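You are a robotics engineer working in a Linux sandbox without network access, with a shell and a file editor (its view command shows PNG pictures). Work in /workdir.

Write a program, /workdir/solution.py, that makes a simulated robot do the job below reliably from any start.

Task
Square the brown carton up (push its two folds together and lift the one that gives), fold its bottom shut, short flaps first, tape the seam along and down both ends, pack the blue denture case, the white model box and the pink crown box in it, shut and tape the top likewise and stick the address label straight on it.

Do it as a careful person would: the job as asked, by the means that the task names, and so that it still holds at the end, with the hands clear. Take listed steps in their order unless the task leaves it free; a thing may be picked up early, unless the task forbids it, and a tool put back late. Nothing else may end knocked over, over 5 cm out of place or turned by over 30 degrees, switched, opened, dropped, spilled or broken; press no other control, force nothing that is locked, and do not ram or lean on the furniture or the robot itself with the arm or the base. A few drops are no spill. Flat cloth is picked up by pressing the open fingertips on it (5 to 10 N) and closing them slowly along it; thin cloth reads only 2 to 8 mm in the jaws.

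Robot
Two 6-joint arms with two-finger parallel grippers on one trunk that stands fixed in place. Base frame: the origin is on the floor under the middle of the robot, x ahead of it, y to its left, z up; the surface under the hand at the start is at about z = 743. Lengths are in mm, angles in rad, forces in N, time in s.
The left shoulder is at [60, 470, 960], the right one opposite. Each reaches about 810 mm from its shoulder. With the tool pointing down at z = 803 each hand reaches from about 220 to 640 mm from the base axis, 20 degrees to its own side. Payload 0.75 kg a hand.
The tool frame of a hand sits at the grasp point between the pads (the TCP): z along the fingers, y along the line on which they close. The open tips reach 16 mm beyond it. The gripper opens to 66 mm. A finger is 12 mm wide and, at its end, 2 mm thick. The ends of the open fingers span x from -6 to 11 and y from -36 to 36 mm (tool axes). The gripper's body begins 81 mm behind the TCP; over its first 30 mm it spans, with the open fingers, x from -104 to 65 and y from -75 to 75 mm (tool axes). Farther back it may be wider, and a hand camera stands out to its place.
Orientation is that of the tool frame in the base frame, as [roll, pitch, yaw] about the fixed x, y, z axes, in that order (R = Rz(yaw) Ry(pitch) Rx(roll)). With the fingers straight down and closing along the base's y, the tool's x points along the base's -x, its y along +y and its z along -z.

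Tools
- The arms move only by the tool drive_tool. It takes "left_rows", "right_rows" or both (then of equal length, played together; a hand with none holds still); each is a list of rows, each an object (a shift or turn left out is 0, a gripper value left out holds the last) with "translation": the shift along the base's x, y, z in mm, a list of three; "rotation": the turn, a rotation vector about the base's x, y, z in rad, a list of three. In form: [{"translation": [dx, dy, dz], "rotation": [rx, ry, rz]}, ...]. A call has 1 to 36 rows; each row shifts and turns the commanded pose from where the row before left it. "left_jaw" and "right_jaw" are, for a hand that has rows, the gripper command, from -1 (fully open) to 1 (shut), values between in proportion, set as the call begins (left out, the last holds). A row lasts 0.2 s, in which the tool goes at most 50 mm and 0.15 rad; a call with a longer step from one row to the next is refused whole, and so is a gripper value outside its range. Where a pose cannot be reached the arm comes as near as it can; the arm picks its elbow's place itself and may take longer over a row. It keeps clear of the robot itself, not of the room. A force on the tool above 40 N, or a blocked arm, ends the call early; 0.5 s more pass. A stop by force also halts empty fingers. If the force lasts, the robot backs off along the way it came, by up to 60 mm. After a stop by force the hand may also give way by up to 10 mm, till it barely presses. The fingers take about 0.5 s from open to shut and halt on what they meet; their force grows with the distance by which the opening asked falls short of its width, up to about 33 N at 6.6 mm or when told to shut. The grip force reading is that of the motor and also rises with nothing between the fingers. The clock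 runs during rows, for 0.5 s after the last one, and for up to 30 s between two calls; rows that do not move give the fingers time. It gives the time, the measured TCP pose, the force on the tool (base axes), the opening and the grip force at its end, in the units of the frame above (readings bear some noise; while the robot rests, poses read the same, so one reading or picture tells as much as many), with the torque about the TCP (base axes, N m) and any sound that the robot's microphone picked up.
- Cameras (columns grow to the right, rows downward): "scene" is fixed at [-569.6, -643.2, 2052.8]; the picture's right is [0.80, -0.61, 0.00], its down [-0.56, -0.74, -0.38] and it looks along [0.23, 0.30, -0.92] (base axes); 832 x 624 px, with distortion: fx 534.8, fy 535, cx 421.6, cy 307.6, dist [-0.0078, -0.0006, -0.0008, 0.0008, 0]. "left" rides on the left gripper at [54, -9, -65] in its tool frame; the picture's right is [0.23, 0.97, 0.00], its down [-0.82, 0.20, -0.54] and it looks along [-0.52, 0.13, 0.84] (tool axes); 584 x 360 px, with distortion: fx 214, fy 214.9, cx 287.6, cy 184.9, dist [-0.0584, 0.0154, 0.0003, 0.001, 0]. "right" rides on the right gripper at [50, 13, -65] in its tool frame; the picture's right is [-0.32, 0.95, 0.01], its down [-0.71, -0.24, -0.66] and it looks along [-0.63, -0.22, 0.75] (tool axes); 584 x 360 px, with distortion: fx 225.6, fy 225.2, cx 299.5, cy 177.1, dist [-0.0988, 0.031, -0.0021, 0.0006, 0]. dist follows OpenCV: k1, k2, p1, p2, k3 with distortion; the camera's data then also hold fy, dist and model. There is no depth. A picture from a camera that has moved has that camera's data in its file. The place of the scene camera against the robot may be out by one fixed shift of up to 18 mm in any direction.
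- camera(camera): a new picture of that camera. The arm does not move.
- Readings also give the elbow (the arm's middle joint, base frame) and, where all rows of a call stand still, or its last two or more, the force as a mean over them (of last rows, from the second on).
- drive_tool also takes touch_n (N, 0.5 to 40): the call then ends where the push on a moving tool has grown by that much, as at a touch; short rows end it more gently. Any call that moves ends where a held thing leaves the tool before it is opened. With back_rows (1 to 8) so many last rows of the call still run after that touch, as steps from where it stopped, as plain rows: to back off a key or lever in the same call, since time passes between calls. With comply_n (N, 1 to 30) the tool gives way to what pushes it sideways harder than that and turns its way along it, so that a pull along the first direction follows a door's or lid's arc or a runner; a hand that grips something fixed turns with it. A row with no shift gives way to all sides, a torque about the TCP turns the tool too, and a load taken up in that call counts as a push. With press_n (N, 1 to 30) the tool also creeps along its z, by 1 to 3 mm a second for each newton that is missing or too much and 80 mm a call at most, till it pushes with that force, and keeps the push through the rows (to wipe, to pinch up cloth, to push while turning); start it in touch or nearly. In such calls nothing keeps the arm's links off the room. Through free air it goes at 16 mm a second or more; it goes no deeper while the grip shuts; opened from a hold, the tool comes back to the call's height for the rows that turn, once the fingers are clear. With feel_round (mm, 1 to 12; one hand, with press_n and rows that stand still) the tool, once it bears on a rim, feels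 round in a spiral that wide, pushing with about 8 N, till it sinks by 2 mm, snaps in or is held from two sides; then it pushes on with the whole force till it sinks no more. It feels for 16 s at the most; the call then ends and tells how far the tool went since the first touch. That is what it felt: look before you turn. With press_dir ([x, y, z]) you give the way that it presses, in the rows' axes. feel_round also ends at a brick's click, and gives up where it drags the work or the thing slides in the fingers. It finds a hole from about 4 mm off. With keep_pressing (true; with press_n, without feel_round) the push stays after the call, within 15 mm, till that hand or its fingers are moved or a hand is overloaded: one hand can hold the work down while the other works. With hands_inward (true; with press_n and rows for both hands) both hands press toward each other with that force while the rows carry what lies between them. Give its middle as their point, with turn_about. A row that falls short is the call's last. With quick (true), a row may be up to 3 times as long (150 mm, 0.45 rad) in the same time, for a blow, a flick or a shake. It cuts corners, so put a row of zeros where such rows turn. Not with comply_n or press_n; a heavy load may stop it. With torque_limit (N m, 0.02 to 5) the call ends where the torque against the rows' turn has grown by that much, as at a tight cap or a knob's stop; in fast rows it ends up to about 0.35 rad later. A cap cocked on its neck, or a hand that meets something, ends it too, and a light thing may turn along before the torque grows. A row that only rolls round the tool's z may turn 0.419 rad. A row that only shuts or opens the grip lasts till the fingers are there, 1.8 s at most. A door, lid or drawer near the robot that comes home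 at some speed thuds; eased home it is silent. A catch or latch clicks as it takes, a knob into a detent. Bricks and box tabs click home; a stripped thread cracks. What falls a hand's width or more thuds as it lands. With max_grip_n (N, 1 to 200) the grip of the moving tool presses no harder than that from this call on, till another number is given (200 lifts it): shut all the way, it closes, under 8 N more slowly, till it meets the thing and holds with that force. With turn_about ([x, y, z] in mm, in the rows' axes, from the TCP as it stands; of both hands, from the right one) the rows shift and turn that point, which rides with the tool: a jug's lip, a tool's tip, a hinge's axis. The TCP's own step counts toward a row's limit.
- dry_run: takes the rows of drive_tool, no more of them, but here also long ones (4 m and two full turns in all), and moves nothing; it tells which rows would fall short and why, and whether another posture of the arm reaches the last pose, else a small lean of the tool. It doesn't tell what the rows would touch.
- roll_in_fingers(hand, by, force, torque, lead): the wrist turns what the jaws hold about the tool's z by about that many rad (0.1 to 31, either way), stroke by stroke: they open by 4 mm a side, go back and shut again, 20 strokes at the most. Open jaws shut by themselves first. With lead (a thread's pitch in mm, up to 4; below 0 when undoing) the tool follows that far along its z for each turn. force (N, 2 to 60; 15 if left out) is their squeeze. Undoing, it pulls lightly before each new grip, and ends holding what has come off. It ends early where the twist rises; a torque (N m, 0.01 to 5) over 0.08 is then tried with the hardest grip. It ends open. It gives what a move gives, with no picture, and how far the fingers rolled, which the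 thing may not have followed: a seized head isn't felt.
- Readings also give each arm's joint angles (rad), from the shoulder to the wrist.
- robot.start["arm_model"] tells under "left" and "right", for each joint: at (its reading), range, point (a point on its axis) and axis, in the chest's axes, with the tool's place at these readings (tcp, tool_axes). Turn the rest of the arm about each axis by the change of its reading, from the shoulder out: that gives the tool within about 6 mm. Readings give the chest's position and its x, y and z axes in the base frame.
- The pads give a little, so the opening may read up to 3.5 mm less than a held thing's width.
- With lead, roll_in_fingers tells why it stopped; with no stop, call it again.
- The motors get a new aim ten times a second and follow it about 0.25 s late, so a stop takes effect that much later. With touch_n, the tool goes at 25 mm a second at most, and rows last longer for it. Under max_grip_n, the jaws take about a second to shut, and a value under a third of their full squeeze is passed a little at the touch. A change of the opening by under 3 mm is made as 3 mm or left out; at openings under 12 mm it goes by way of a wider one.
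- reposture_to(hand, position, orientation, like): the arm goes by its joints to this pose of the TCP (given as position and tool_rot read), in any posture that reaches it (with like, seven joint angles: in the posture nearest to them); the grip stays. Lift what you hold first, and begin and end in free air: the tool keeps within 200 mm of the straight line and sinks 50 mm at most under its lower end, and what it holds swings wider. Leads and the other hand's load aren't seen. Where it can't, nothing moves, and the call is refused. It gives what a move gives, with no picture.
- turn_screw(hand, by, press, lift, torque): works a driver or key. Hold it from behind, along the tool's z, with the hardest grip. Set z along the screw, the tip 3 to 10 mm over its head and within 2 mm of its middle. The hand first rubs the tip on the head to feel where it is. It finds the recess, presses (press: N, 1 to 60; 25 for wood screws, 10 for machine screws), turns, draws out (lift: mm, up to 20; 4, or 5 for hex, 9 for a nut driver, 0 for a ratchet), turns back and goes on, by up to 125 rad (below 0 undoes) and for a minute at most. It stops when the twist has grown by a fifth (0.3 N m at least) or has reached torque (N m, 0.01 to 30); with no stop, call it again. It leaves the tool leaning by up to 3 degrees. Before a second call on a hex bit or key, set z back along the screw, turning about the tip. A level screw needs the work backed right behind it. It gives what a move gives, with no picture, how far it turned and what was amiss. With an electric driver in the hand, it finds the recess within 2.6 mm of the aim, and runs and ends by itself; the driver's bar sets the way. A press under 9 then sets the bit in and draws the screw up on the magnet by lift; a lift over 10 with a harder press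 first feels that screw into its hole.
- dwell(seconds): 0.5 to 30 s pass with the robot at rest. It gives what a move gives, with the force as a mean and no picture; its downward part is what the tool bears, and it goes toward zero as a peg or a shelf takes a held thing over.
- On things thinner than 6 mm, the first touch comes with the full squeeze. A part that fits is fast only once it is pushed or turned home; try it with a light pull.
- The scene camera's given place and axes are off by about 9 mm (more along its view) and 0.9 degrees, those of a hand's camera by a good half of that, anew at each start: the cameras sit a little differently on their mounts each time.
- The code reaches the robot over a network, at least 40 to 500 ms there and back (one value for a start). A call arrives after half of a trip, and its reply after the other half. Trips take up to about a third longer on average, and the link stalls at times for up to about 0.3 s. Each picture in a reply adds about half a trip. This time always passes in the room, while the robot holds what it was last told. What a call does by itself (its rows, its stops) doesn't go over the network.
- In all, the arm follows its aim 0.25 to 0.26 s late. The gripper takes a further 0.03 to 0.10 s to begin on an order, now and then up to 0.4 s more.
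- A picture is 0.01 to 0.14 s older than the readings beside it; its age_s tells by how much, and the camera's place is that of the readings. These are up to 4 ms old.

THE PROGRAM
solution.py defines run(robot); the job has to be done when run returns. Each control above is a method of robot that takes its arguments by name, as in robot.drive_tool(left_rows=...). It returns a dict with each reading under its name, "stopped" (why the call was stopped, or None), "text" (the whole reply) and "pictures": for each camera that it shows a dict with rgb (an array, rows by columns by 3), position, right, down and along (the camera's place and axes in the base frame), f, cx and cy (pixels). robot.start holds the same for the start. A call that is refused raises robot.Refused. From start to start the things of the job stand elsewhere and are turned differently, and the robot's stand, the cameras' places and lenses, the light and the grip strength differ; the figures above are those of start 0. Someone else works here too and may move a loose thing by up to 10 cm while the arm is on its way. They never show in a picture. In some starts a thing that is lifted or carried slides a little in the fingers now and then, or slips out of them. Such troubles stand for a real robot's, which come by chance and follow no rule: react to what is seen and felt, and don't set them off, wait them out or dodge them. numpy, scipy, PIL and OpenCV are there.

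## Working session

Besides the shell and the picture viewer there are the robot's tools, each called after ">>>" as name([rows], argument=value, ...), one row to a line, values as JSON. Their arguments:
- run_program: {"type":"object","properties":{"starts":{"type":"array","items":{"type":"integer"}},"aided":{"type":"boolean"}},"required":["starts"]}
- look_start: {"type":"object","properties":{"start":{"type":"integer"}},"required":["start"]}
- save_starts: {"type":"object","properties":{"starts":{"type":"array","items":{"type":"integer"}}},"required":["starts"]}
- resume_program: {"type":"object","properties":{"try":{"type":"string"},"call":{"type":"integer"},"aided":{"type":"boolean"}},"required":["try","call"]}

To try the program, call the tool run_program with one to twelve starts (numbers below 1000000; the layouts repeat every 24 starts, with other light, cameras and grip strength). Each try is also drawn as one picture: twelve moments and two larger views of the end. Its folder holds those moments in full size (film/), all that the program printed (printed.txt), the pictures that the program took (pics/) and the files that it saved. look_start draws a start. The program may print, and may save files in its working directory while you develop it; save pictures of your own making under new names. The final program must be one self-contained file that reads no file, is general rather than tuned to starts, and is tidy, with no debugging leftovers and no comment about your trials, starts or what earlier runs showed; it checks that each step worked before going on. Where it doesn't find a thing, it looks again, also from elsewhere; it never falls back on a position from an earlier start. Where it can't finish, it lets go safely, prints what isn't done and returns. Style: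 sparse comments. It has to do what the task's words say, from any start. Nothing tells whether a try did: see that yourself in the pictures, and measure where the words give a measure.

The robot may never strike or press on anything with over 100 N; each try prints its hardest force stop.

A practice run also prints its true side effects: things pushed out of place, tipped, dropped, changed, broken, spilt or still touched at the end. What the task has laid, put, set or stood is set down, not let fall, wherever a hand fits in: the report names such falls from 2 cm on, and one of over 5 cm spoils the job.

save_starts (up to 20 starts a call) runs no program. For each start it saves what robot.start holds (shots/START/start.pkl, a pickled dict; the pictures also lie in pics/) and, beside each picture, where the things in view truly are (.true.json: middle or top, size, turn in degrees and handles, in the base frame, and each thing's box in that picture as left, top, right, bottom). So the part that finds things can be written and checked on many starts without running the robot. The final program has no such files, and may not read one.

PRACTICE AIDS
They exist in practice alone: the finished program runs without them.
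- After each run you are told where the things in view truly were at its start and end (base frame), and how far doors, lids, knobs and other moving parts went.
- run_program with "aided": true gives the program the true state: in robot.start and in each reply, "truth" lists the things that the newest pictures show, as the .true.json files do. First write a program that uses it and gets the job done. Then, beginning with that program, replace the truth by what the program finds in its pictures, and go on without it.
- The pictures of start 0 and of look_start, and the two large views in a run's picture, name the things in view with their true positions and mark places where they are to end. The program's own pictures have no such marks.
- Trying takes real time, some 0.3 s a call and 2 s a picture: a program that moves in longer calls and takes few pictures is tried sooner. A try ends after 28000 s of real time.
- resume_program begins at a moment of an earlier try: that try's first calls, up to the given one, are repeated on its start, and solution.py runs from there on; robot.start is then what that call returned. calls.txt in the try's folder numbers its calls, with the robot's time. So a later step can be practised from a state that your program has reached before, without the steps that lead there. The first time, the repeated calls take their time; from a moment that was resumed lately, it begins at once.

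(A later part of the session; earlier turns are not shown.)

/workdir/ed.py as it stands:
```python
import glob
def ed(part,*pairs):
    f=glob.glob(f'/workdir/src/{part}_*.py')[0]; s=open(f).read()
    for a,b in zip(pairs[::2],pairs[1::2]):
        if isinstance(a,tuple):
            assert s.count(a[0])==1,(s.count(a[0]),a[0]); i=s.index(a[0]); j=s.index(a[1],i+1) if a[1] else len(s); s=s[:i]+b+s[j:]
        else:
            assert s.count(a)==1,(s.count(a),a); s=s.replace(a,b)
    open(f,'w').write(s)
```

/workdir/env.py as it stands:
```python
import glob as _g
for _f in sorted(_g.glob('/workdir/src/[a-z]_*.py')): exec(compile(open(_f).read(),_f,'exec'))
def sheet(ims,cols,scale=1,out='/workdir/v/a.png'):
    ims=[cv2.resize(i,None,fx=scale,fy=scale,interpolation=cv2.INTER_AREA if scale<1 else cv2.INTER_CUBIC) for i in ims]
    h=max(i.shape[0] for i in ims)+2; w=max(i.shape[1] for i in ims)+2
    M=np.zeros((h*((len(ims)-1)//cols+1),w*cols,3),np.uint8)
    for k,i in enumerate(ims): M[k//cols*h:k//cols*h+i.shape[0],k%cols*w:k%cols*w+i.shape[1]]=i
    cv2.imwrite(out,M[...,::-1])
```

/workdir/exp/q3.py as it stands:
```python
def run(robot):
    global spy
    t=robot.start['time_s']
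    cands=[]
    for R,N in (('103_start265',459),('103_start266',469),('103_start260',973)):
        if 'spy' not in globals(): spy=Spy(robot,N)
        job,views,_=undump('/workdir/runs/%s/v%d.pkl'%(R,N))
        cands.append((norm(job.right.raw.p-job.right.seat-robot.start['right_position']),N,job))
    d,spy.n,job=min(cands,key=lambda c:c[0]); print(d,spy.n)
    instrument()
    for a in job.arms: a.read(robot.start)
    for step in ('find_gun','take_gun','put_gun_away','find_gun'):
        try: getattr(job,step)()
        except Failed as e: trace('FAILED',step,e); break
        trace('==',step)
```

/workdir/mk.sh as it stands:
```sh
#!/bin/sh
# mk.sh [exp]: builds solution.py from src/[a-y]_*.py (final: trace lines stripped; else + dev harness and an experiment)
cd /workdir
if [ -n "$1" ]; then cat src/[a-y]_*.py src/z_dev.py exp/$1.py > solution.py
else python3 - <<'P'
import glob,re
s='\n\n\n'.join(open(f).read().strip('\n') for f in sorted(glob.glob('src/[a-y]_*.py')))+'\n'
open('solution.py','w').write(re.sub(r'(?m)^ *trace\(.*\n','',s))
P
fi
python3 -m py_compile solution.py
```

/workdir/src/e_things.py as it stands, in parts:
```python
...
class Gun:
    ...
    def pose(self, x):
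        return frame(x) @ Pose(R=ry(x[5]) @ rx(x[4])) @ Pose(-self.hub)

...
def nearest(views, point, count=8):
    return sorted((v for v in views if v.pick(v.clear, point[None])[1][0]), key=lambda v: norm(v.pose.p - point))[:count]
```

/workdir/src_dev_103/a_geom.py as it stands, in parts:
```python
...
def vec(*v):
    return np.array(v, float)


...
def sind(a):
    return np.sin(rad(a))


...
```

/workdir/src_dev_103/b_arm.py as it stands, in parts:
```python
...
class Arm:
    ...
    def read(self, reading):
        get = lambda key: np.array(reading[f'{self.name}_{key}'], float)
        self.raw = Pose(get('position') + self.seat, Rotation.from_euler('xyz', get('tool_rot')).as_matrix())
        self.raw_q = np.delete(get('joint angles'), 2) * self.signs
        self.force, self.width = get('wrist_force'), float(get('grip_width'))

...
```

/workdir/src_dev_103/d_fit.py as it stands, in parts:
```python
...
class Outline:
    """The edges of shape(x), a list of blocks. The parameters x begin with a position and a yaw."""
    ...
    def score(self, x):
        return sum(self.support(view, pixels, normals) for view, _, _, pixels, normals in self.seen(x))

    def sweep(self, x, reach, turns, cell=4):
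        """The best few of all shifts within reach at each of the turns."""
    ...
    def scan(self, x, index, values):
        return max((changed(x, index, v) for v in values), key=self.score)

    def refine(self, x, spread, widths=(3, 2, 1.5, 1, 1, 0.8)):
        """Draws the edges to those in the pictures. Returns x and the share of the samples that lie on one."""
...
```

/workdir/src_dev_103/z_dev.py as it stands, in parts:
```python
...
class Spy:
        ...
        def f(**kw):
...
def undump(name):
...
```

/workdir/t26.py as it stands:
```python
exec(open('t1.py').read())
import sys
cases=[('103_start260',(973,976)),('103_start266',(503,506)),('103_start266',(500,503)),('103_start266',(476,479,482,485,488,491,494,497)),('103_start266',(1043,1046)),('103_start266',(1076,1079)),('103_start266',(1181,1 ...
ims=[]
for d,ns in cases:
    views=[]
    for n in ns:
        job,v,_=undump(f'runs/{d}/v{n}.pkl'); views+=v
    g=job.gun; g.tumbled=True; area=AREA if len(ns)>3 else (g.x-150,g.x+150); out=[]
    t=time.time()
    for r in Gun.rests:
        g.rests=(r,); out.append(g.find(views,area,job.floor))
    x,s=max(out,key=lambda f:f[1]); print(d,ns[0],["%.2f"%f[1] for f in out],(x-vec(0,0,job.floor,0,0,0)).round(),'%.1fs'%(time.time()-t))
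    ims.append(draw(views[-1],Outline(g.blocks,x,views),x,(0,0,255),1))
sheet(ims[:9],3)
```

View /workdir/v/a.png

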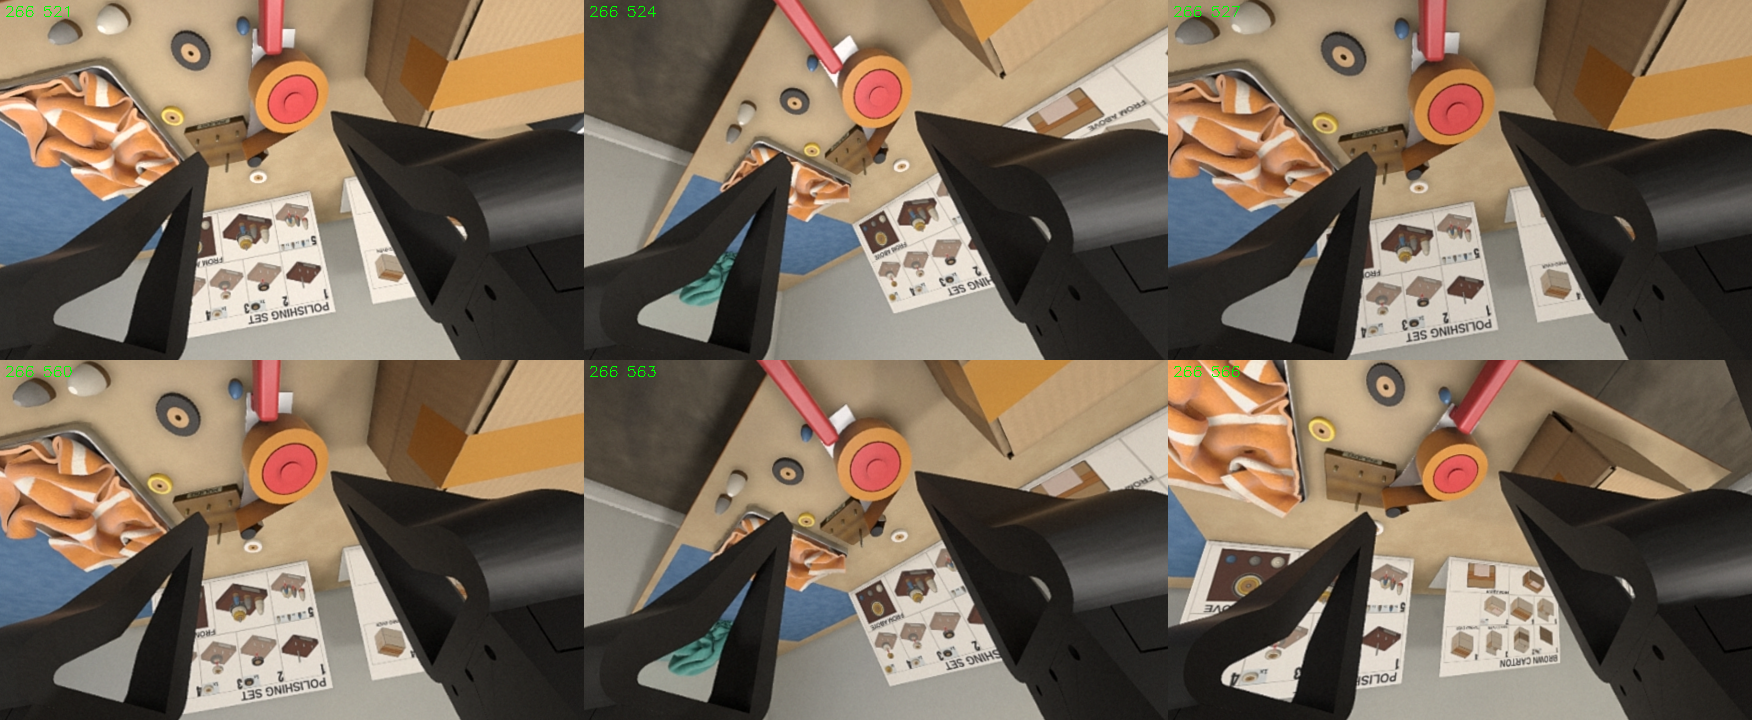

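```bash
cd /workdir && export OMP_NUM_THREADS=1 && cat > t27.py <<'P'
exec(open('t1.py').read())
views=[]
for n in (560,563,566):
    job,v,T=undump(f'runs/105_start266/v{n}.pkl'); views+=v
print(T['red tape gun'])
g=job.gun; x=vec(487,-338,760,-2,-2,2)
O=Outline(g.blocks,x,views)
x,s=O.refine(x,(5,5,2,4,4,4)); print(x,s,O.score(x))
for dr in (-24,-12,0,12,24):
  for dp in (-8,0,8):
    y=vec(487,-338,job.floor+29+50*abs(sind(dr))+100*abs(sind(dp)),-2,dr,dp)
    y=O.sweep(y,12,range(-12,13,2))[0]
    y,s=O.refine(y,(5,5,4,4,5,4)); print(dr,dp,y,'%.2f %.0f'%(s,O.score(y)))
P
python3 t27.py
```

```text
{'name': 'red tape gun', 'centre': [444.0, -352.0, 767.0], 'size': [307.0, 125.0, 58.0], 'yaw': -4.0, 'tilt': 12, 'foot_top_z': [721.0, 812.0], 'handles': [[349.0, -362.0, 767.0]]}
[ 487.1 -338.8  760.3   -2.    -2.4    1.8] 0.4342105263157895 121.39739410400392
-24 -8 [ 480.8 -351.1  791.3   -4.   -25.4  -10.2] 0.29 70
-24 0 [ 479.9 -345.8  779.1   -7.6  -23.2   -0.1] 0.33 88
-24 8 [ 476.3 -349.9  792.5   -0.2  -26.4    9.3] 0.30 51
-12 -8 [ 485.3 -341.4  778.9   -1.7  -11.8   -7.9] 0.48 116
-12 0 [ 485.4 -342.6  766.8   -2.9  -12.6   -0.8] 0.71 160
-12 8 [ 474.3 -346.5  783.4   -0.5  -12.2    5.7] 0.45 100
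0 -8 [ 487.  -337.9  770.1   -1.9   -2.5   -4.6] 0.46 120
0 0 [ 488.2 -338.3  761.3   -0.    -5.1   -0.4] 0.46 131
0 8 [ 480.7 -338.3  770.6   -0.2   -2.8    6.4] 0.36 114
12 -8 [ 485.8 -333.4  779.8   -0.6    9.9   -6.6] 0.35 81
12 0 [ 484.3 -329.7  770.4    1.6   10.4   -0. ] 0.39 79
12 8 [ 480.5 -342.5  783.2   -2.3   12.4    9.3] 0.36 55
24 -8 [ 480.8 -330.9  793.6   -0.4   21.5   -7.7] 0.33 56
24 0 [ 475.8 -343.5  778.3   -7.4   24.9    0.2] 0.36 56
24 8 [ 475.3 -334.1  793.4   -5.9   23.8    7.8] 0.24 38
```

```bash
cd /workdir && export OMP_NUM_THREADS=1 && python3 - <<'P'
from ed import ed
ed('e',("                x = vec(*pose.p[:2], floor + height, pose.yaw, roll, pitch)","\n\nclass HeldGun"),
'''                found.append(self.fit(views, vec(*pose.p[:2], floor + height, pose.yaw, roll, pitch), score, 24 if pitch else 8))
        x, _, score = max(found, key=lambda f: f[1])
        if self.tumbled:  # it may lean on something
            found += [self.fit(views, x + (0, 0, abs(roll) / 2 + abs(pitch), 0, roll, pitch), score, 12)
                      for roll in range(-22, 23, 11) for pitch in (-7, 0, 7)]
        return max(found, key=lambda f: f[1])[:2]

    def fit(self, views, x, score, reach):
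        outline = Outline(self.blocks, x, nearest(views, x[:3]))
        x, share = outline.refine(outline.sweep(x, reach, range(-12, 13, 2))[0], (5, 5, 2, 4) + (4, 4) * self.tumbled)
        if self.tumbled:
            share = min(share - 0.06, outline.score(x) / 100)
        return x, min(score, share), score
''')
P
sed -i "s/^cases=\[/cases=[('105_start266',(521,524)),('105_start266',(560,563,566)),('104_start266',(472,475,478)),/" t26.py; python3 t26.py; ./mk.sh q3
```

```text
105_start266 521 ['0.72', '0.32', '0.06', '0.09'] [ 486. -343.   34.   -3.  -12.   -1.] 6.7s
105_start266 560 ['0.68', '0.33', '0.17', '0.08'] [ 485. -343.   35.   -3.  -13.   -1.] 9.0s
104_start266 472 ['0.14', '0.15', '0.18', '0.12'] [ 450. -180.   56.  100.  -86.  -20.] 6.2s
103_start260 973 ['0.29', '0.10', '0.64', '0.35'] [ 495. -458.   52.   18.  -91.  -23.] 6.3s
103_start266 503 ['0.20', '0.10', '0.53', '0.43'] [ 481. -350.   60.    2.  -93.  -24.] 9.3s
103_start266 500 ['0.20', '0.00', '0.63', '0.50'] [ 482. -350.   60.    2.  -90.  -25.] 7.7s
103_start266 476 ['0.31', '0.17', '0.63', '0.48'] [ 481. -351.   54.    2.  -92.  -25.] 15.8s
103_start266 1043 ['0.20', '0.16', '0.62', '0.61'] [ 480. -242.   54.   14.  -90.  -22.] 6.4s
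103_start266 1076 ['0.15', '0.01', '0.63', '0.51'] [ 478. -243.   56.   14.  -91.  -24.] 5.9s
103_start266 1181 ['0.17', '0.02', '0.63', '0.40'] [ 549. -155.   55.   22.  -91.  -21.] 7.4s
103_start266 1214 ['0.16', '0.11', '0.60', '0.40'] [ 550. -155.   55.   22.  -92.  -21.] 6.6s
103_start265 459 ['0.19', '0.61', '0.11', '0.19'] [ 594. -284.   28.  -62.  179.   -3.] 5.0s
099_start250 498 ['0.19', '0.66', '0.07', '0.08'] [ 468. -242.   29.    9.  177.   -3.] 5.0s
103_start260 426 ['0.60', '0.26', '0.30', '0.26'] [ 568. -419.   26.   18.   -2.    1.] 5.6s
```

>>> resume_program(try="103_start266", call=469, aided=true)

```text
start 266: the program ran to its end; ended at 1144 s after 110 calls; force stops 0; side effects: none; picture: runs/106_start266/film.png
truly, at the start (base frame, mm): brown carton middle [392.0, 21.0, 734.0], turned -68.0 degrees; blue denture case middle [333.0, 179.0, 753.0], turned -154.0 degrees; brown carton inside top [355.0, 6.0, 806.0], turned -68.0 degrees; white model box middle [402.0, 317.0, 754.0], turned 158.0 degrees; pink crown box middle [442.0, 241.0, 744.0], turned 8.0 degrees; address label middle [517.0, 247.0, 807.0], turned -84.0 degrees; brass thumb nut middle [447.0, 530.0, 849.0], turned -109.0 degrees; new pink lower denture middle [398.0, 425.0, 742.0], turned -61.0 degrees; label feeder middle [543.0, 250.0, 770.0], turned -84.0 degrees; articulator top plate middle [431.0, 588.0, 844.0], turned -109.0 degrees; blue upper cast middle [411.0, 596.0, 826.0], turned -109.0 degrees; pink upper denture middle [406.0, 597.0, 800.0], turned -109.0 degrees; brass thumb nut middle [479.0, 625.0, 849.0], turned -109.0 degrees; cracked brown lower denture middle [406.0, 597.0, 782.0], turned -109.0 degrees; articulator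 frame middle [422.0, 592.0, 793.0], turned -109.0 degrees; brown carton left bottom flap middle [309.0, 19.0, 740.0], turned to 0.0 degrees (shut 90.0, open 0.0)
truly, at the end (base frame, mm): brown carton middle [322.0, -138.0, 849.0], turned -80.0 degrees; blue denture case middle [333.0, 179.0, 753.0], turned -154.0 degrees; brown carton inside top [392.0, -126.0, 888.0], turned -80.0 degrees; white model box middle [402.0, 317.0, 754.0], turned 158.0 degrees; pink crown box middle [442.0, 241.0, 744.0], turned 8.0 degrees; address label middle [517.0, 247.0, 807.0], turned -84.0 degrees; brown carton right bottom flap middle [404.0, -192.0, 890.0], turned to 90.0 degrees (shut 90.0, open 0.0); brown carton right wall middle [410.0, -227.0, 849.0], turned to 89.9 degrees (shut 90.0, open 0.0); brown carton back bottom flap middle [428.0, -120.0, 894.0], turned to 90.3 degrees (shut 90.0, open 0.0); brown carton back wall middle [463.0, -114.0, 849.0], turned to 90.1 degrees (shut 90.0, open 0.0); brown carton front bottom flap middle [357.0, -132.0, 894.0], turned to 90.3 degrees (shut 90.0, open 0.0); brown carton left bottom flap middle [381.0, -61.0, 890.0], turned to 90.0 degrees (shut 90.0, open 0.0); red tape gun middle [585.0, -290.0, 761.0], turned 20.0 degrees; brown carton left wall middle [376.0, -26.0, 849.0], turned to 89.9 degrees (shut 90.0, open 0.0); brown carton front top flap middle [322.0, -138.0, 767.0], turned to 0.7 degrees (shut 90.0, open 0.0); blue felt cone middle [401.0, -401.0, 748.0], turned 95.0 degrees
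truly, parts that move: brown carton left bottom flap turns from 90 (shut) to 0 (open) degrees: 0 at the start, 0 to 90 on the way, 90 at the end; brown carton right bottom flap turns from 90 (shut) to 0 (open) degrees: 90 at the start, 90 to 90 on the way, 90 at the end; brown carton back bottom flap turns from 90 (shut) to 0 (open) degrees: 90.3 at the start, 90.3 to 90.3 on the way, 90.3 at the end; brown carton right wall turns from 90 (shut) to 0 (open) degrees: 89.9 at the start, 89.9 to 89.9 on the way, 89.9 at the end; brown carton back wall turns from 90 (shut) to 0 (open) degrees: 90.1 at the start, 90.1 to 90.1 on the way, 90.1 at the end; brown carton front bottom flap turns from 90 (shut) to 0 (open) degrees: 90.3 at the start, 90.3 to 90.3 on the way, 90.3 at the end; brown carton left wall turns from 90 (shut) to 0 (open) degrees: 89.9 at the start, 89.9 to 89.9 on the way, 89.9 at the end; brown carton front top flap turns from 90 (shut) to 0 (open) degrees: 0.7 at the start, 0.7 to 0.7 on the way, 0.7 at the end
0.3605551275463706 469
```

```bash
cd /workdir; grep ">" runs/106_start266/log.txt | cut -c1-170
```

```text
#475 > see tape 595 -359 787 -4 89 -10 0.18 [([439.0, -354.0, 779.0], 2.0)]
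#478 > see tape 449 -185 794 100 -86 -15 0.15 [([439.0, -354.0, 779.0], 2.0)]
#509 > see tape 482 -350 788 2 -91 -25 0.60 [([439.0, -354.0, 779.0], 2.0)]
#509 > tip 20 23
#523 > see tape 486 -348 766 -2 -13 -1 0.70 [([443.0, -357.0, 767.0], -3.0)]
#523 > == find_gun
#529 > see tape 486 -348 766 -2 -13 -1 0.68 [([443.0, -357.0, 767.0], -3.0)]
#529 > gun room 54
#529 > raise 0 (5, 15, 49) 40
#533 > see tape 491 -349 766 -2 -13 -1 0.61 [([443.0, -357.0, 767.0], -3.0)]
#536 > see tape 492 -349 766 -2 -13 -1 0.55 [([443.0, -357.0, 767.0], -3.0)]
#545 > == take_gun
#552 > held [ -1.   2.  -1. 118.   0.   1.] 0.65 true swing 118 pry 0 h [ 4. -4. 10.]
#561 > held [ -1.   1.   0. 133.   0.   0.] 0.61 true swing 133 pry -0 h [ 5. -4. 11.]
#562 > lay 25 [47, 71, 40]
#571 > == put_gun_away
#579 > see tape 623 -266 760 21 0 0 0.72 [([585.0, -290.0, 761.0], 20.0)]
#579 > == find_gun
```

>>> resume_program(try="103_start265", call=459, aided=true)

```text
start 265: the program ran to its end; ended at 1099 s after 80 calls; force stops 0; side effects: none; picture: runs/107_start265/film.png
truly, at the start (base frame, mm): brown carton middle [405.0, -149.0, 746.0], turned -49.0 degrees; blue denture case middle [324.0, 67.0, 764.0], turned -82.0 degrees; brown carton inside top [375.0, -175.0, 818.0], turned -49.0 degrees; white model box middle [480.0, 21.0, 767.0], turned 13.0 degrees; pink crown box middle [402.0, 121.0, 756.0], turned 167.0 degrees; address label middle [619.0, 74.0, 819.0], turned -82.0 degrees; brown carton left bottom flap middle [327.0, -177.0, 752.0], turned to 0.0 degrees (shut 90.0, open 0.0); brown carton left wall middle [386.0, -126.0, 752.0], turned to 2.0 degrees (shut 90.0, open 0.0); brown carton front bottom flap middle [344.0, -202.0, 746.0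], turned to 0.0 degrees (shut 90.0, open 0.0); brown carton left top flap middle [444.0, -75.0, 752.0], turned to 0.0 degrees (shut 90.0, open 0.0); brown carton back bottom flap middle [436.0, -308.0, 755.0], turned to 0.0 degrees (shut 90.0, open 0.0); brown carton back wall middle [497.0, -254.0, 755.0], turned to 178.0 degrees (shut 90.0, open 0.0); brown carton front top flap middle [467.0, -95.0, 746.0], turned to 0.0 degrees (shut 90.0, open 0.0); brown carton back top flap middle [559.0, -201.0, 755.0], turned to 0.0 degrees (shut 90.0, open 0.0); new pink lower denture middle [442.0, 280.0, 755.0], turned -87.0 degrees; brass thumb nut middle [463.0, 362.0, 867.0], turned -122.0 degrees
truly, at the end (base frame, mm): brown carton middle [280.0, -141.0, 861.0], turned -87.0 degrees; blue denture case middle [324.0, 67.0, 764.0], turned -82.0 degrees; brown carton inside top [352.0, -137.0, 900.0], turned -87.0 degrees; white model box middle [480.0, 21.0, 767.0], turned 13.0 degrees; pink crown box middle [402.0, 121.0, 756.0], turned 167.0 degrees; address label middle [619.0, 74.0, 819.0], turned -82.0 degrees; brown carton right wall middle [357.0, -239.0, 861.0], turned to 89.8 degrees (shut 90.0, open 0.0); brown carton right bottom flap middle [355.0, -203.0, 903.0], turned to 90.0 degrees (shut 90.0, open 0.0); red tape gun middle [510.0, -463.0, 773.0], turned 9.0 degrees; brown carton back bottom flap middle [388.0, -135.0, 906.0], turned to 90.3 degrees (shut 90.0, open 0.0); brown carton back wall middle [424.0, -134.0, 861.0], turned to 90.2 degrees (shut 90.0, open 0.0); brown carton front bottom flap middle [316.0, -139.0, 906.0], turned to 90.3 degrees (shut 90.0, open 0.0); black brush wheel middle [407.0, -592.0, 750.0], turned 76.0 degrees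; brown carton back top flap middle [423.0, -134.0, 779.0], turned to 1.2 degrees (shut 90.0, open 0.0); brown carton left bottom flap middle [348.0, -71.0, 903.0], turned to 90.0 degrees (shut 90.0, open 0.0); blue felt cone middle [348.0, -636.0, 761.0], turned 93.0 degrees
truly, parts that move: brown carton left bottom flap turns from 90 (shut) to 0 (open) degrees: 0 at the start, 0 to 103.4 on the way, 90 at the end; brown carton left wall turns from 90 (shut) to 0 (open) degrees: 2 at the start, 2 to 135 on the way, 89.8 at the end; brown carton front bottom flap turns from 90 (shut) to 0 (open) degrees: 0 at the start, 0 to 90.3 on the way, 90.3 at the end; brown carton left top flap turns from 90 (shut) to 0 (open) degrees: 0 at the start, 0 to 0.3 on the way, 0.3 at the end; brown carton back bottom flap turns from 90 (shut) to 0 (open) degrees: 0 at the start, -0.2 to 90.4 on the way, 90.3 at the end; brown carton back wall turns from 90 (shut) to 0 (open) degrees: 178 at the start, 45 to 178 on the way, 90.2 at the end; brown carton front top flap turns from 90 (shut) to 0 (open) degrees: 0 at the start, -1.7 to 2.4 on the way, 0.4 at the end; brown carton back top flap turns from 90 (shut) to 0 (open) degrees: 0 at the start, -0.7 to 2.6 on the way, 1.2 at the end
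0.29999999999999244 459
```

```bash
cd /workdir && export OMP_NUM_THREADS=1; grep ">" runs/107_start265/log.txt | cut -c1-130; python3 mc.py 1 224 103 2>&1 | tail -5; ./mk.sh; cp solution.py final_108.py; rm -rf src_dev_108; cp -r src src_dev_108; wc -l solution.py; grep -n "trace\|pickle\|open(" solution.py; python3 -m pyflakes solution.py 2>&1 | head; awk 'length>135' solution.py | wc -l
```

```text
#465 > see tape 595 -284 773 -62 179 -3 0.59 [([579.0, -246.0, 772.0], -61.0)]
#465 > == find_gun
#471 > see tape 594 -284 773 -62 179 -3 0.63 [([579.0, -246.0, 772.0], -61.0)]
#471 > gun room 50
#471 > raise 30 (5, 15, 49) 1
#475 > see tape 592 -281 771 -62 179 -3 0.78 [([579.0, -246.0, 772.0], -61.0)]
#478 > see tape 592 -282 772 -61 179 -3 0.85 [([579.0, -246.0, 772.0], -61.0)]
#490 > == take_gun
#497 > held [ -4.   2.  10. 101.  -0.   1.] 0.64 true swing 103 pry -0 h [12.  2. 14.]
#506 > held [ -5.   2.   9. 120.  -0.   1.] 0.62 true swing 121 pry -1 h [13.  2. 14.]
#515 > held [ -6.  -0.  10. 125.  -1.   1.] 0.63 true swing 126 pry -1 h [13.  2. 13.]
#524 > held [ -6.   1.   9. 135.  -0.   1.] 0.6 true swing 137 pry -1 h [13.  2. 12.]
#525 > lay 22 [49, 65, 40]
#533 > == put_gun_away
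#539 > see tape 550 -452 772 9 0 0 0.63 [([510.0, -463.0, 773.0], 9.0)]
#539 > == find_gun
1 224 1150s cpu 26 sl 2
1 103 1158s cpu 22 sl 1
2489 solution.py
760:    return points[(np.bincount(point, norm(miss, axis=1) < 1) >= 3) & (np.trace(doubt, axis1=1, axis2=2) < 60)]
python3.13: No module named pyflakes
5
```

>>> run_program(starts=[270,271,272,273,274,275,276,277,278,279,280,281])

```text
start 270: the program ran to its end; ended at 2054 s after 1011 calls; force stops 0; side effects: none; picture: runs/108_start270/film.png
truly, at the start (base frame, mm): brown carton middle [317.0, -238.0, 742.0], turned -106.0 degrees; blue denture case middle [317.0, -43.0, 761.0], turned 133.0 degrees; brown carton inside top [279.0, -227.0, 814.0], turned -106.0 degrees; white model box middle [461.0, -47.0, 762.0], turned -129.0 degrees; pink crown box middle [449.0, 48.0, 752.0], turned -76.0 degrees; address label middle [586.0, -42.0, 816.0], turned -101.0 degrees; brown carton back top flap middle [356.0, -395.0, 751.0], turned to 0.0 degrees (shut 90.0, open 0.0); brown carton left bottom flap middle [251.0, -187.0, 748.0], turned to 0.0 degrees (shut 90.0, open 0.0); brown carton back wall middle [278.0, -372.0, 751.0], turned to 178.0 degrees (shut 90.0, open 0.0); brown carton left wall middle [325.0, -209.0, 748.0], turned to 2.0 degrees (shut 90.0, open 0.0); red tape gun middle [429.0, -561.0, 769.0], turned -1.0 degrees; brown carton front bottom flap middle [239.0, -215.0, 742.0], turned to 0.0 degrees (shut 90.0, open 0.0); brown carton front top flap middle [395.0, -261.0, 742.0], turned to 0.0 degrees (shut 90.0, open 0.0); brown carton left top flap middle [399.0, -231.0, 748.0], turned to 0.0 degrees (shut 90.0, open 0.0); brown carton back bottom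 flap middle [200.0, -350.0, 751.0], turned to 0.0 degrees (shut 90.0, open 0.0); new pink lower denture middle [488.0, 190.0, 751.0], turned -147.0 degrees
truly, at the end (base frame, mm): brown carton middle [467.0, -152.0, 788.0], turned -88.0 degrees; address label middle [419.0, -157.0, 835.0], turned -178.0 degrees; blue felt cone middle [241.0, -609.0, 756.0], turned 81.0 degrees; red tape gun middle [432.0, -568.0, 769.0], turned -1.0 degrees; blue upper cast middle [533.0, 345.0, 839.0], turned -119.0 degrees; brown carton right top flap middle [397.0, -222.0, 830.0], turned to 90.0 degrees (shut 90.0, open 0.0); black brush wheel middle [277.0, -658.0, 746.0], turned 104.0 degrees; brown carton right wall middle [399.0, -258.0, 788.0], turned to 89.2 degrees (shut 90.0, open 0.0); pink upper denture middle [528.0, 348.0, 811.0], turned -119.0 degrees; articulator top plate middle [553.0, 334.0, 858.0], turned -119.0 degrees; cracked brown lower denture middle [528.0, 348.0, 792.0], turned -119.0 degrees; white felt cone middle [152.0, -667.0, 764.0], turned 54.0 degrees; brass thumb nut middle [608.0, 363.0, 862.0], turned -119.0 degrees; brass thumb nut middle [558.0, 272.0, 862.0], turned -119.0 degrees; white felt wheel middle [445.0, -668.0, 746.0], turned 132.0 degrees; grey felt cone middle [185.0, -708.0, 760.0], turned 123.0 degrees
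truly, parts that move: brown carton back top flap turns from 90 (shut) to 0 (open) degrees: 0 at the start, -1.8 to 90.3 on the way, 90.3 at the end; brown carton left bottom flap turns from 90 (shut) to 0 (open) degrees: 0 at the start, 0 to 112.2 on the way, 89.7 at the end; brown carton back wall turns from 90 (shut) to 0 (open) degrees: 178 at the start, 45 to 178 on the way, 90.8 at the end; brown carton left wall turns from 90 (shut) to 0 (open) degrees: 2 at the start, 2 to 135 on the way, 89.2 at the end; brown carton front bottom flap turns from 90 (shut) to 0 (open) degrees: 0 at the start, 0 to 90.3 on the way, 90 at the end; brown carton front top flap turns from 90 (shut) to 0 (open) degrees: 0 at the start, -0.4 to 90.4 on the way, 90.3 at the end; brown carton left top flap turns from 90 (shut) to 0 (open) degrees: 0 at the start, 0 to 103 on the way, 90 at the end; brown carton back bottom flap turns from 90 (shut) to 0 (open) degrees: 0 at the start, -0.3 to 90.4 on the way, 90 at the end
Setback: a thing has slipped out of the right hand.

start 271: the program ran to its end; ended at 2131 s after 979 calls; force stops 0; side effects: none; picture: runs/108_start271/film.png
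truly, at the start (base frame, mm): brown carton middle [402.0, -115.0, 735.0], turned -105.0 degrees; blue denture case middle [335.0, 83.0, 753.0], turned 64.0 degrees; brown carton inside top [364.0, -105.0, 806.0], turned -105.0 degrees; white model box middle [427.0, 72.0, 755.0], turned -81.0 degrees; pink crown box middle [499.0, 15.0, 745.0], turned 44.0 degrees; address label middle [605.0, 56.0, 808.0], turned -91.0 degrees; brown carton back wall middle [365.0, -250.0, 743.0], turned to 178.0 degrees (shut 90.0, open 0.0); brown carton back bottom flap middle [286.0, -229.0, 743.0], turned to 0.0 degrees (shut 90.0, open 0.0); brown carton left wall middle [410.0, -86.0, 741.0], turned to 2.0 degrees (shut 90.0, open 0.0); brown carton back top flap middle [443.0, -272.0, 743.0], turned to 0.0 degrees (shut 90.0, open 0.0); brown carton front bottom flap middle [324.0, -94.0, 735.0], turned to 0.0 degrees (shut 90.0, open 0.0); brown carton left bottom flap middle [335.0, -66.0, 741.0], turned to 0.0 degrees (shut 90.0, open 0.0); brown carton front top flap middle [480.0, -137.0, 735.0], turned to 0.0 degrees (shut 90.0, open 0.0); brown carton left top flap middle [485.0, -107.0, 741.0], turned to 0.0 degrees (shut 90.0, open 0.0); red tape gun middle [354.0, -439.0, 762.0], turned -27.0 degrees; label feeder middle [631.0, 55.0, 770.0], turned -91.0 degrees
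truly, at the end (base frame, mm): brown carton middle [447.0, -130.0, 780.0], turned -87.0 degrees; address label middle [400.0, -134.0, 828.0], turned -177.0 degrees; red tape gun middle [356.0, -439.0, 762.0], turned -27.0 degrees; blue felt cone middle [219.0, -461.0, 749.0], turned 78.0 degrees; black brush wheel middle [292.0, -543.0, 739.0], turned 94.0 degrees; white felt cone middle [206.0, -588.0, 757.0], turned 57.0 degrees; yellow mop wheel middle [265.0, -627.0, 739.0], turned 76.0 degrees; grey felt cone middle [161.0, -619.0, 753.0], turned 84.0 degrees; brown carton right top flap middle [379.0, -201.0, 822.0], turned to 90.0 degrees (shut 90.0, open 0.0); brown carton right wall middle [381.0, -236.0, 780.0], turned to 89.7 degrees (shut 90.0, open 0.0); brass thumb nut middle [606.0, 359.0, 857.0], turned -157.0 degrees; white felt wheel middle [481.0, -603.0, 739.0], turned 80.0 degrees; blue upper cast middle [633.0, 433.0, 833.0], turned -157.0 degrees; articulator top plate middle [642.0, 412.0, 852.0], turned -157.0 degrees; brown carton back top flap middle [340.0, -137.0, 826.0], turned to 90.3 degrees (shut 90.0, open 0.0); pink upper denture middle [631.0, 439.0, 805.0], turned -157.0 degrees
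truly, parts that move: brown carton back wall turns from 90 (shut) to 0 (open) degrees: 178 at the start, 45 to 178 on the way, 90.3 at the end; brown carton back bottom flap turns from 90 (shut) to 0 (open) degrees: 0 at the start, -0.4 to 90.3 on the way, 90 at the end; brown carton left wall turns from 90 (shut) to 0 (open) degrees: 2 at the start, 2 to 135 on the way, 89.7 at the end; brown carton back top flap turns from 90 (shut) to 0 (open) degrees: 0 at the start, -1.5 to 90.3 on the way, 90.3 at the end; brown carton front bottom flap turns from 90 (shut) to 0 (open) degrees: 0 at the start, -0.1 to 90.3 on the way, 90 at the end; brown carton left bottom flap turns from 90 (shut) to 0 (open) degrees: 0 at the start, 0 to 110.6 on the way, 89.7 at the end; brown carton front top flap turns from 90 (shut) to 0 (open) degrees: 0 at the start, -1.3 to 90.3 on the way, 90.3 at the end; brown carton left top flap turns from 90 (shut) to 0 (open) degrees: 0 at the start, 0 to 103.4 on the way, 90 at the end

start 272: the program ran to its end; ended at 1700 s after 909 calls; force stops 0; side effects: none; picture: runs/108_start272/film.png
truly, at the start (base frame, mm): brown carton middle [405.0, -24.0, 736.0], turned -99.0 degrees; blue denture case middle [485.0, 178.0, 755.0], turned 63.0 degrees; brown carton inside top [366.0, -18.0, 808.0], turned -99.0 degrees; white model box middle [387.0, 190.0, 758.0], turned 83.0 degrees; pink crown box middle [571.0, -89.0, 747.0], turned -140.0 degrees; address label middle [641.0, 130.0, 810.0], turned -93.0 degrees; brown carton back bottom flap middle [303.0, -149.0, 745.0], turned to 0.0 degrees (shut 90.0, open 0.0); brown carton back wall middle [383.0, -162.0, 745.0], turned to 178.0 degrees (shut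 90.0, open 0.0); brown carton front bottom flap middle [324.0, -11.0, 736.0], turned to 0.0 degrees (shut 90.0, open 0.0); brown carton left bottom flap middle [333.0, 18.0, 743.0], turned to 0.0 degrees (shut 90.0, open 0.0); brown carton back top flap middle [464.0, -174.0, 745.0], turned to 0.0 degrees (shut 90.0, open 0.0); brown carton left wall middle [409.0, 6.0, 743.0], turned to 2.0 degrees (shut 90.0, open 0.0); brown carton front top flap middle [485.0, -36.0, 736.0], turned to 0.0 degrees (shut 90.0, open 0.0); brown carton left top flap middle [486.0, -6.0, 743.0], turned to 0.0 degrees (shut 90.0, open 0.0); red tape gun middle [410.0, -346.0, 763.0], turned 19.0 degrees; blue felt cone middle [230.0, -425.0, 751.0], turned 40.0 degrees
truly, at the end (base frame, mm): brown carton middle [458.0, -127.0, 782.0], turned -92.0 degrees; address label middle [410.0, -126.0, 829.0], turned 178.0 degrees; white felt cone middle [254.0, -483.0, 759.0], turned 63.0 degrees; black brush wheel middle [344.0, -467.0, 740.0], turned 117.0 degrees; blue felt cone middle [230.0, -425.0, 751.0], turned 40.0 degrees; yellow mop wheel middle [323.0, -553.0, 740.0], turned 64.0 degrees; grey felt cone middle [207.0, -591.0, 755.0], turned 42.0 degrees; red tape gun middle [410.0, -346.0, 763.0], turned 20.0 degrees; orange towel middle [335.0, -699.0, 756.0], its own corners [[294.0, -611.0, 787.0], [212.0, -717.0, 763.0], [436.0, -812.0, 769.0], [496.0, -674.0, 774.0]], 38% lying open; brown carton right top flap middle [383.0, -192.0, 824.0], turned to 90.0 degrees (shut 90.0, open 0.0); brown carton right wall middle [383.0, -228.0, 782.0], turned to 89.1 degrees (shut 90.0, open 0.0); steel tray middle [339.0, -700.0, 745.0], turned -100.0 degrees; blue upper cast middle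 [628.0, 502.0, 826.0], turned -60.0 degrees; pink upper denture middle [624.0, 499.0, 801.0], turned -60.0 degrees; brass thumb nut middle [650.0, 571.0, 848.0], turned -60.0 degrees; new pink lower denture middle [558.0, 366.0, 744.0], turned -153.0 degrees
truly, parts that move: brown carton back bottom flap turns from 90 (shut) to 0 (open) degrees: 0 at the start, -0.7 to 90.4 on the way, 90 at the end; brown carton back wall turns from 90 (shut) to 0 (open) degrees: 178 at the start, 45 to 178 on the way, 90.9 at the end; brown carton front bottom flap turns from 90 (shut) to 0 (open) degrees: 0 at the start, 0 to 90.3 on the way, 90 at the end; brown carton left bottom flap turns from 90 (shut) to 0 (open) degrees: 0 at the start, 0 to 113.9 on the way, 89.7 at the end; brown carton back top flap turns from 90 (shut) to 0 (open) degrees: 0 at the start, -1.3 to 90.3 on the way, 90.3 at the end; brown carton left wall turns from 90 (shut) to 0 (open) degrees: 2 at the start, 2 to 135 on the way, 89.1 at the end; brown carton front top flap turns from 90 (shut) to 0 (open) degrees: 0 at the start, -0.5 to 90.3 on the way, 90.3 at the end; brown carton left top flap turns from 90 (shut) to 0 (open) degrees: 0 at the start, 0 to 101.1 on the way, 89.9 at the end
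Setback: a thing has slipped out of the left hand.

start 273: the program ran to its end; ended at 1863 s after 989 calls; force stops 0; side effects: none; picture: runs/108_start273/film.png
truly, at the start (base frame, mm): brown carton middle [402.0, -114.0, 751.0], turned -24.0 degrees; blue denture case middle [553.0, 39.0, 770.0], turned -166.0 degrees; brown carton inside top [386.0, -150.0, 823.0], turned -24.0 degrees; white model box middle [387.0, 162.0, 773.0], turned 4.0 degrees; pink crown box middle [563.0, 177.0, 762.0], turned 41.0 degrees; address label middle [669.0, 135.0, 825.0], turned -97.0 degrees; brown carton left bottom flap middle [343.0, -173.0, 758.0], turned to 0.0 degrees (shut 90.0, open 0.0); brown carton left wall middle [374.0, -102.0, 758.0], turned to 2.0 degrees (shut 90.0, open 0.0); brown carton front bottom flap middle [369.0, -189.0, 751.0], turned to 0.0 degrees (shut 90.0, open 0.0); brown carton left top flap middle [406.0, -31.0, 758.0], turned to 0.0 degrees (shut 90.0, open 0.0); brown carton front top flap middle [435.0, -40.0, 751.0], turned to 0.0 degrees (shut 90.0, open 0.0); brown carton back bottom flap middle [496.0, -246.0, 760.0], turned to 0.0 degrees (shut 90.0, open 0.0); brown carton back wall middle [529.0, -171.0, 760.0], turned to 178.0 degrees (shut 90.0, open 0.0); brown carton back top flap middle [563.0, -97.0, 760.0], turned to 0.0 degrees (shut 90.0, open 0.0); red tape gun middle [497.0, -382.0, 779.0], turned 25.0 degrees
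truly, at the end (base frame, mm): brown carton middle [455.0, -105.0, 797.0], turned -90.0 degrees; address label middle [407.0, -107.0, 845.0], turned 179.0 degrees; blue felt cone middle [304.0, -529.0, 767.0], turned 99.0 degrees; white felt cone middle [230.0, -523.0, 775.0], turned 98.0 degrees; grey felt cone middle [254.0, -582.0, 771.0], turned 80.0 degrees; black brush wheel middle [367.0, -532.0, 756.0], turned 89.0 degrees; yellow mop wheel middle [322.0, -584.0, 756.0], turned 80.0 degrees; brass thumb nut middle [599.0, 418.0, 863.0], turned -157.0 degrees; red tape gun middle [492.0, -385.0, 779.0], turned 25.0 degrees; orange towel middle [352.0, -730.0, 771.0], its own corners [[264.0, -680.0, 787.0], [229.0, -752.0, 798.0], [459.0, -829.0, 811.0], [497.0, -649.0, 791.0]], 38% lying open; white felt wheel middle [531.0, -516.0, 756.0], turned 93.0 degrees; blue upper cast middle [623.0, 486.0, 841.0], turned -157.0 degrees; brown carton right wall middle [382.0, -207.0, 797.0], turned to 89.0 degrees (shut 90.0, open 0.0); brown carton right top flap middle [382.0, -172.0, 839.0], turned to 90.0 degrees (shut 90.0, open 0.0); articulator top plate middle [631.0, 466.0, 859.0], turned -157.0 degrees; steel tray middle [353.0, -731.0, 760.0], turned -100.0 degrees
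truly, parts that move: brown carton left bottom flap turns from 90 (shut) to 0 (open) degrees: 0 at the start, 0 to 104.1 on the way, 89.7 at the end; brown carton left wall turns from 90 (shut) to 0 (open) degrees: 2 at the start, 2 to 135 on the way, 89 at the end; brown carton front bottom flap turns from 90 (shut) to 0 (open) degrees: 0 at the start, 0 to 90.3 on the way, 90 at the end; brown carton left top flap turns from 90 (shut) to 0 (open) degrees: 0 at the start, 0 to 99.5 on the way, 90 at the end; brown carton front top flap turns from 90 (shut) to 0 (open) degrees: 0 at the start, -0.7 to 90.3 on the way, 90.3 at the end; brown carton back bottom flap turns from 90 (shut) to 0 (open) degrees: 0 at the start, -0.1 to 90.3 on the way, 90 at the end; brown carton back wall turns from 90 (shut) to 0 (open) degrees: 178 at the start, 45 to 178 on the way, 91 at the end; brown carton back top flap turns from 90 (shut) to 0 (open) degrees: 0 at the start, -1.5 to 90.3 on the way, 90.3 at the end

start 274: the program ran to its end; ended at 2135 s after 1115 calls; force stops 0; side effects: none; picture: runs/108_start274/film.png
truly, at the start (base frame, mm): brown carton middle [435.0, 3.0, 732.0], turned -58.0 degrees; blue denture case middle [470.0, 315.0, 748.0], turned 81.0 degrees; brown carton inside top [401.0, -18.0, 804.0], turned -58.0 degrees; white model box middle [346.0, 183.0, 752.0], turned 146.0 degrees; pink crown box middle [483.0, 221.0, 742.0], turned 80.0 degrees; address label middle [595.0, 197.0, 805.0], turned -59.0 degrees; new pink lower denture middle [409.0, 446.0, 740.0], turned -110.0 degrees; brass thumb nut middle [484.0, 576.0, 852.0], turned -63.0 degrees; brown carton left bottom flap middle [353.0, -12.0, 738.0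], turned to 0.0 degrees (shut 90.0, open 0.0); brown carton front bottom flap middle [366.0, -40.0, 732.0], turned to 0.0 degrees (shut 90.0, open 0.0); blue upper cast middle [409.0, 597.0, 828.0], turned -63.0 degrees; articulator top plate middle [429.0, 607.0, 848.0], turned -63.0 degrees; pink upper denture middle [404.0, 594.0, 801.0], turned -63.0 degrees; brown carton left wall middle [419.0, 29.0, 738.0], turned to 2.0 degrees (shut 90.0, open 0.0); cracked brown lower denture middle [404.0, 594.0, 782.0], turned -63.0 degrees; brown carton back bottom flap middle [439.0, -158.0, 741.0], turned to 0.0 degrees (shut 90.0, open 0.0)
truly, at the end (base frame, mm): brown carton middle [463.0, -110.0, 778.0], turned -86.0 degrees; address label middle [412.0, -116.0, 825.0], turned -176.0 degrees; blue upper cast middle [409.0, 597.0, 828.0], turned -63.0 degrees; brass thumb nut middle [484.0, 576.0, 852.0], turned -63.0 degrees; articulator top plate middle [429.0, 607.0, 848.0], turned -63.0 degrees; pink upper denture middle [404.0, 594.0, 801.0], turned -63.0 degrees; brass thumb nut middle [436.0, 669.0, 852.0], turned -63.0 degrees; cracked brown lower denture middle [404.0, 594.0, 782.0], turned -63.0 degrees; blue felt cone middle [385.0, -443.0, 747.0], turned 122.0 degrees; grey felt cone middle [393.0, -523.0, 751.0], turned 108.0 degrees; white felt cone middle [418.0, -478.0, 755.0], turned 99.0 degrees; new pink lower denture middle [409.0, 446.0, 740.0], turned -110.0 degrees; articulator frame middle [420.0, 602.0, 793.0], turned -63.0 degrees; yellow mop wheel middle [463.0, -510.0, 736.0], turned 100.0 degrees; black brush wheel middle [501.0, -417.0, 736.0], turned 69.0 degrees; brown carton right top flap middle [396.0, -182.0, 819.0], turned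 to 90.0 degrees (shut 90.0, open 0.0)
truly, parts that move: brown carton left bottom flap turns from 90 (shut) to 0 (open) degrees: 0 at the start, 0 to 109.2 on the way, 89.7 at the end; brown carton front bottom flap turns from 90 (shut) to 0 (open) degrees: 0 at the start, 0 to 90.3 on the way, 90 at the end; brown carton left wall turns from 90 (shut) to 0 (open) degrees: 2 at the start, 2 to 135 on the way, 89.3 at the end; brown carton back bottom flap turns from 90 (shut) to 0 (open) degrees: 0 at the start, 0 to 90.4 on the way, 90 at the end; brown carton left top flap turns from 90 (shut) to 0 (open) degrees: 0 at the start, 0 to 102.6 on the way, 90 at the end; brown carton front top flap turns from 90 (shut) to 0 (open) degrees: 0 at the start, -1.2 to 90.4 on the way, 90.3 at the end; brown carton back wall turns from 90 (shut) to 0 (open) degrees: 178 at the start, 45 to 178 on the way, 90.7 at the end; brown carton back top flap turns from 90 (shut) to 0 (open) degrees: 0 at the start, -0.8 to 90.3 on the way, 90.3 at the end
Setback: the right arm does not reach [ 368.   19. 1102.].

start 275: the program ran to its end; ended at 2072 s after 1024 calls; force stops 0; side effects: none; picture: runs/108_start275/film.png
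truly, at the start (base frame, mm): brown carton middle [361.0, -178.0, 747.0], turned -36.0 degrees; blue denture case middle [324.0, 50.0, 764.0], turned -115.0 degrees; brown carton inside top [338.0, -210.0, 819.0], turned -36.0 degrees; white model box middle [457.0, -37.0, 766.0], turned -96.0 degrees; pink crown box middle [394.0, 22.0, 757.0], turned -102.0 degrees; address label middle [596.0, -44.0, 820.0], turned -100.0 degrees; brown carton back bottom flap middle [426.0, -326.0, 756.0], turned to 0.0 degrees (shut 90.0, open 0.0); brown carton right bottom flap middle [453.0, -341.0, 749.0], turned to -0.0 degrees (shut 90.0, open 0.0); red tape gun middle [350.0, -521.0, 774.0], turned 1.0 degrees; brown carton back wall middle [474.0, -260.0, 756.0], turned to 178.0 degrees (shut 90.0, open 0.0); brown carton front bottom flap middle [313.0, -244.0, 747.0], turned to 0.0 degrees (shut 90.0, open 0.0); brown carton left top flap middle [382.0, -98.0, 753.0], turned to 0.0 degrees (shut 90.0, open 0.0); brown carton left bottom flap middle [291.0, -223.0, 753.0], turned to 0.0 degrees (shut 90.0, open 0.0); brown carton back top flap middle [522.0, -195.0, 756.0], turned to 0.0 degrees (shut 90.0, open 0.0); brown carton left wall middle [337.0, -161.0, 753.0], turned to 2.0 degrees (shut 90.0, open 0.0); brown carton front top flap middle [409.0, -112.0, 747.0], turned to 0.0 degrees (shut 90.0, open 0.0)
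truly, at the end (base frame, mm): brown carton middle [447.0, -157.0, 792.0], turned -89.0 degrees; address label middle [398.0, -159.0, 840.0], turned -179.0 degrees; red tape gun middle [345.0, -524.0, 774.0], turned 1.0 degrees; brass thumb nut middle [549.0, 404.0, 860.0], turned -71.0 degrees; blue upper cast middle [514.0, 340.0, 838.0], turned -71.0 degrees; black brush wheel middle [257.0, -628.0, 751.0], turned 111.0 degrees; articulator top plate middle [534.0, 347.0, 856.0], turned -71.0 degrees; blue felt cone middle [194.0, -617.0, 761.0], turned 100.0 degrees; brown carton right top flap middle [376.0, -225.0, 834.0], turned to 89.9 degrees (shut 90.0, open 0.0); pink upper denture middle [509.0, 338.0, 812.0], turned -71.0 degrees; brown carton right wall middle [377.0, -261.0, 793.0], turned to 89.1 degrees (shut 90.0, open 0.0); cracked brown lower denture middle [509.0, 338.0, 794.0], turned -71.0 degrees; brass thumb nut middle [581.0, 310.0, 860.0], turned -71.0 degrees; brown carton back top flap middle [339.0, -160.0, 838.0], turned to 90.2 degrees (shut 90.0, open 0.0); articulator frame middle [525.0, 343.0, 805.0], turned -71.0 degrees; brown carton front top flap middle [412.0, -157.0, 838.0], turned to 90.2 degrees (shut 90.0, open 0.0)
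truly, parts that move: brown carton back bottom flap turns from 90 (shut) to 0 (open) degrees: 0 at the start, -1.8 to 90.3 on the way, 90 at the end; brown carton right bottom flap turns from 90 (shut) to 0 (open) degrees: -0 at the start, -0 to 107.3 on the way, 89.7 at the end; brown carton back wall turns from 90 (shut) to 0 (open) degrees: 178 at the start, 45 to 178 on the way, 90.9 at the end; brown carton front bottom flap turns from 90 (shut) to 0 (open) degrees: 0 at the start, -3.6 to 90.2 on the way, 90 at the end; brown carton left top flap turns from 90 (shut) to 0 (open) degrees: 0 at the start, 0 to 101.8 on the way, 89.9 at the end; brown carton left bottom flap turns from 90 (shut) to 0 (open) degrees: 0 at the start, 0 to 98.5 on the way, 89.7 at the end; brown carton back top flap turns from 90 (shut) to 0 (open) degrees: 0 at the start, -2.4 to 90.2 on the way, 90.2 at the end; brown carton left wall turns from 90 (shut) to 0 (open) degrees: 2 at the start, 2 to 135 on the way, 89.1 at the end

start 276: the program ran to its end; ended at 1884 s after 921 calls; force stops 0; side effects: none; picture: runs/108_start276/film.png
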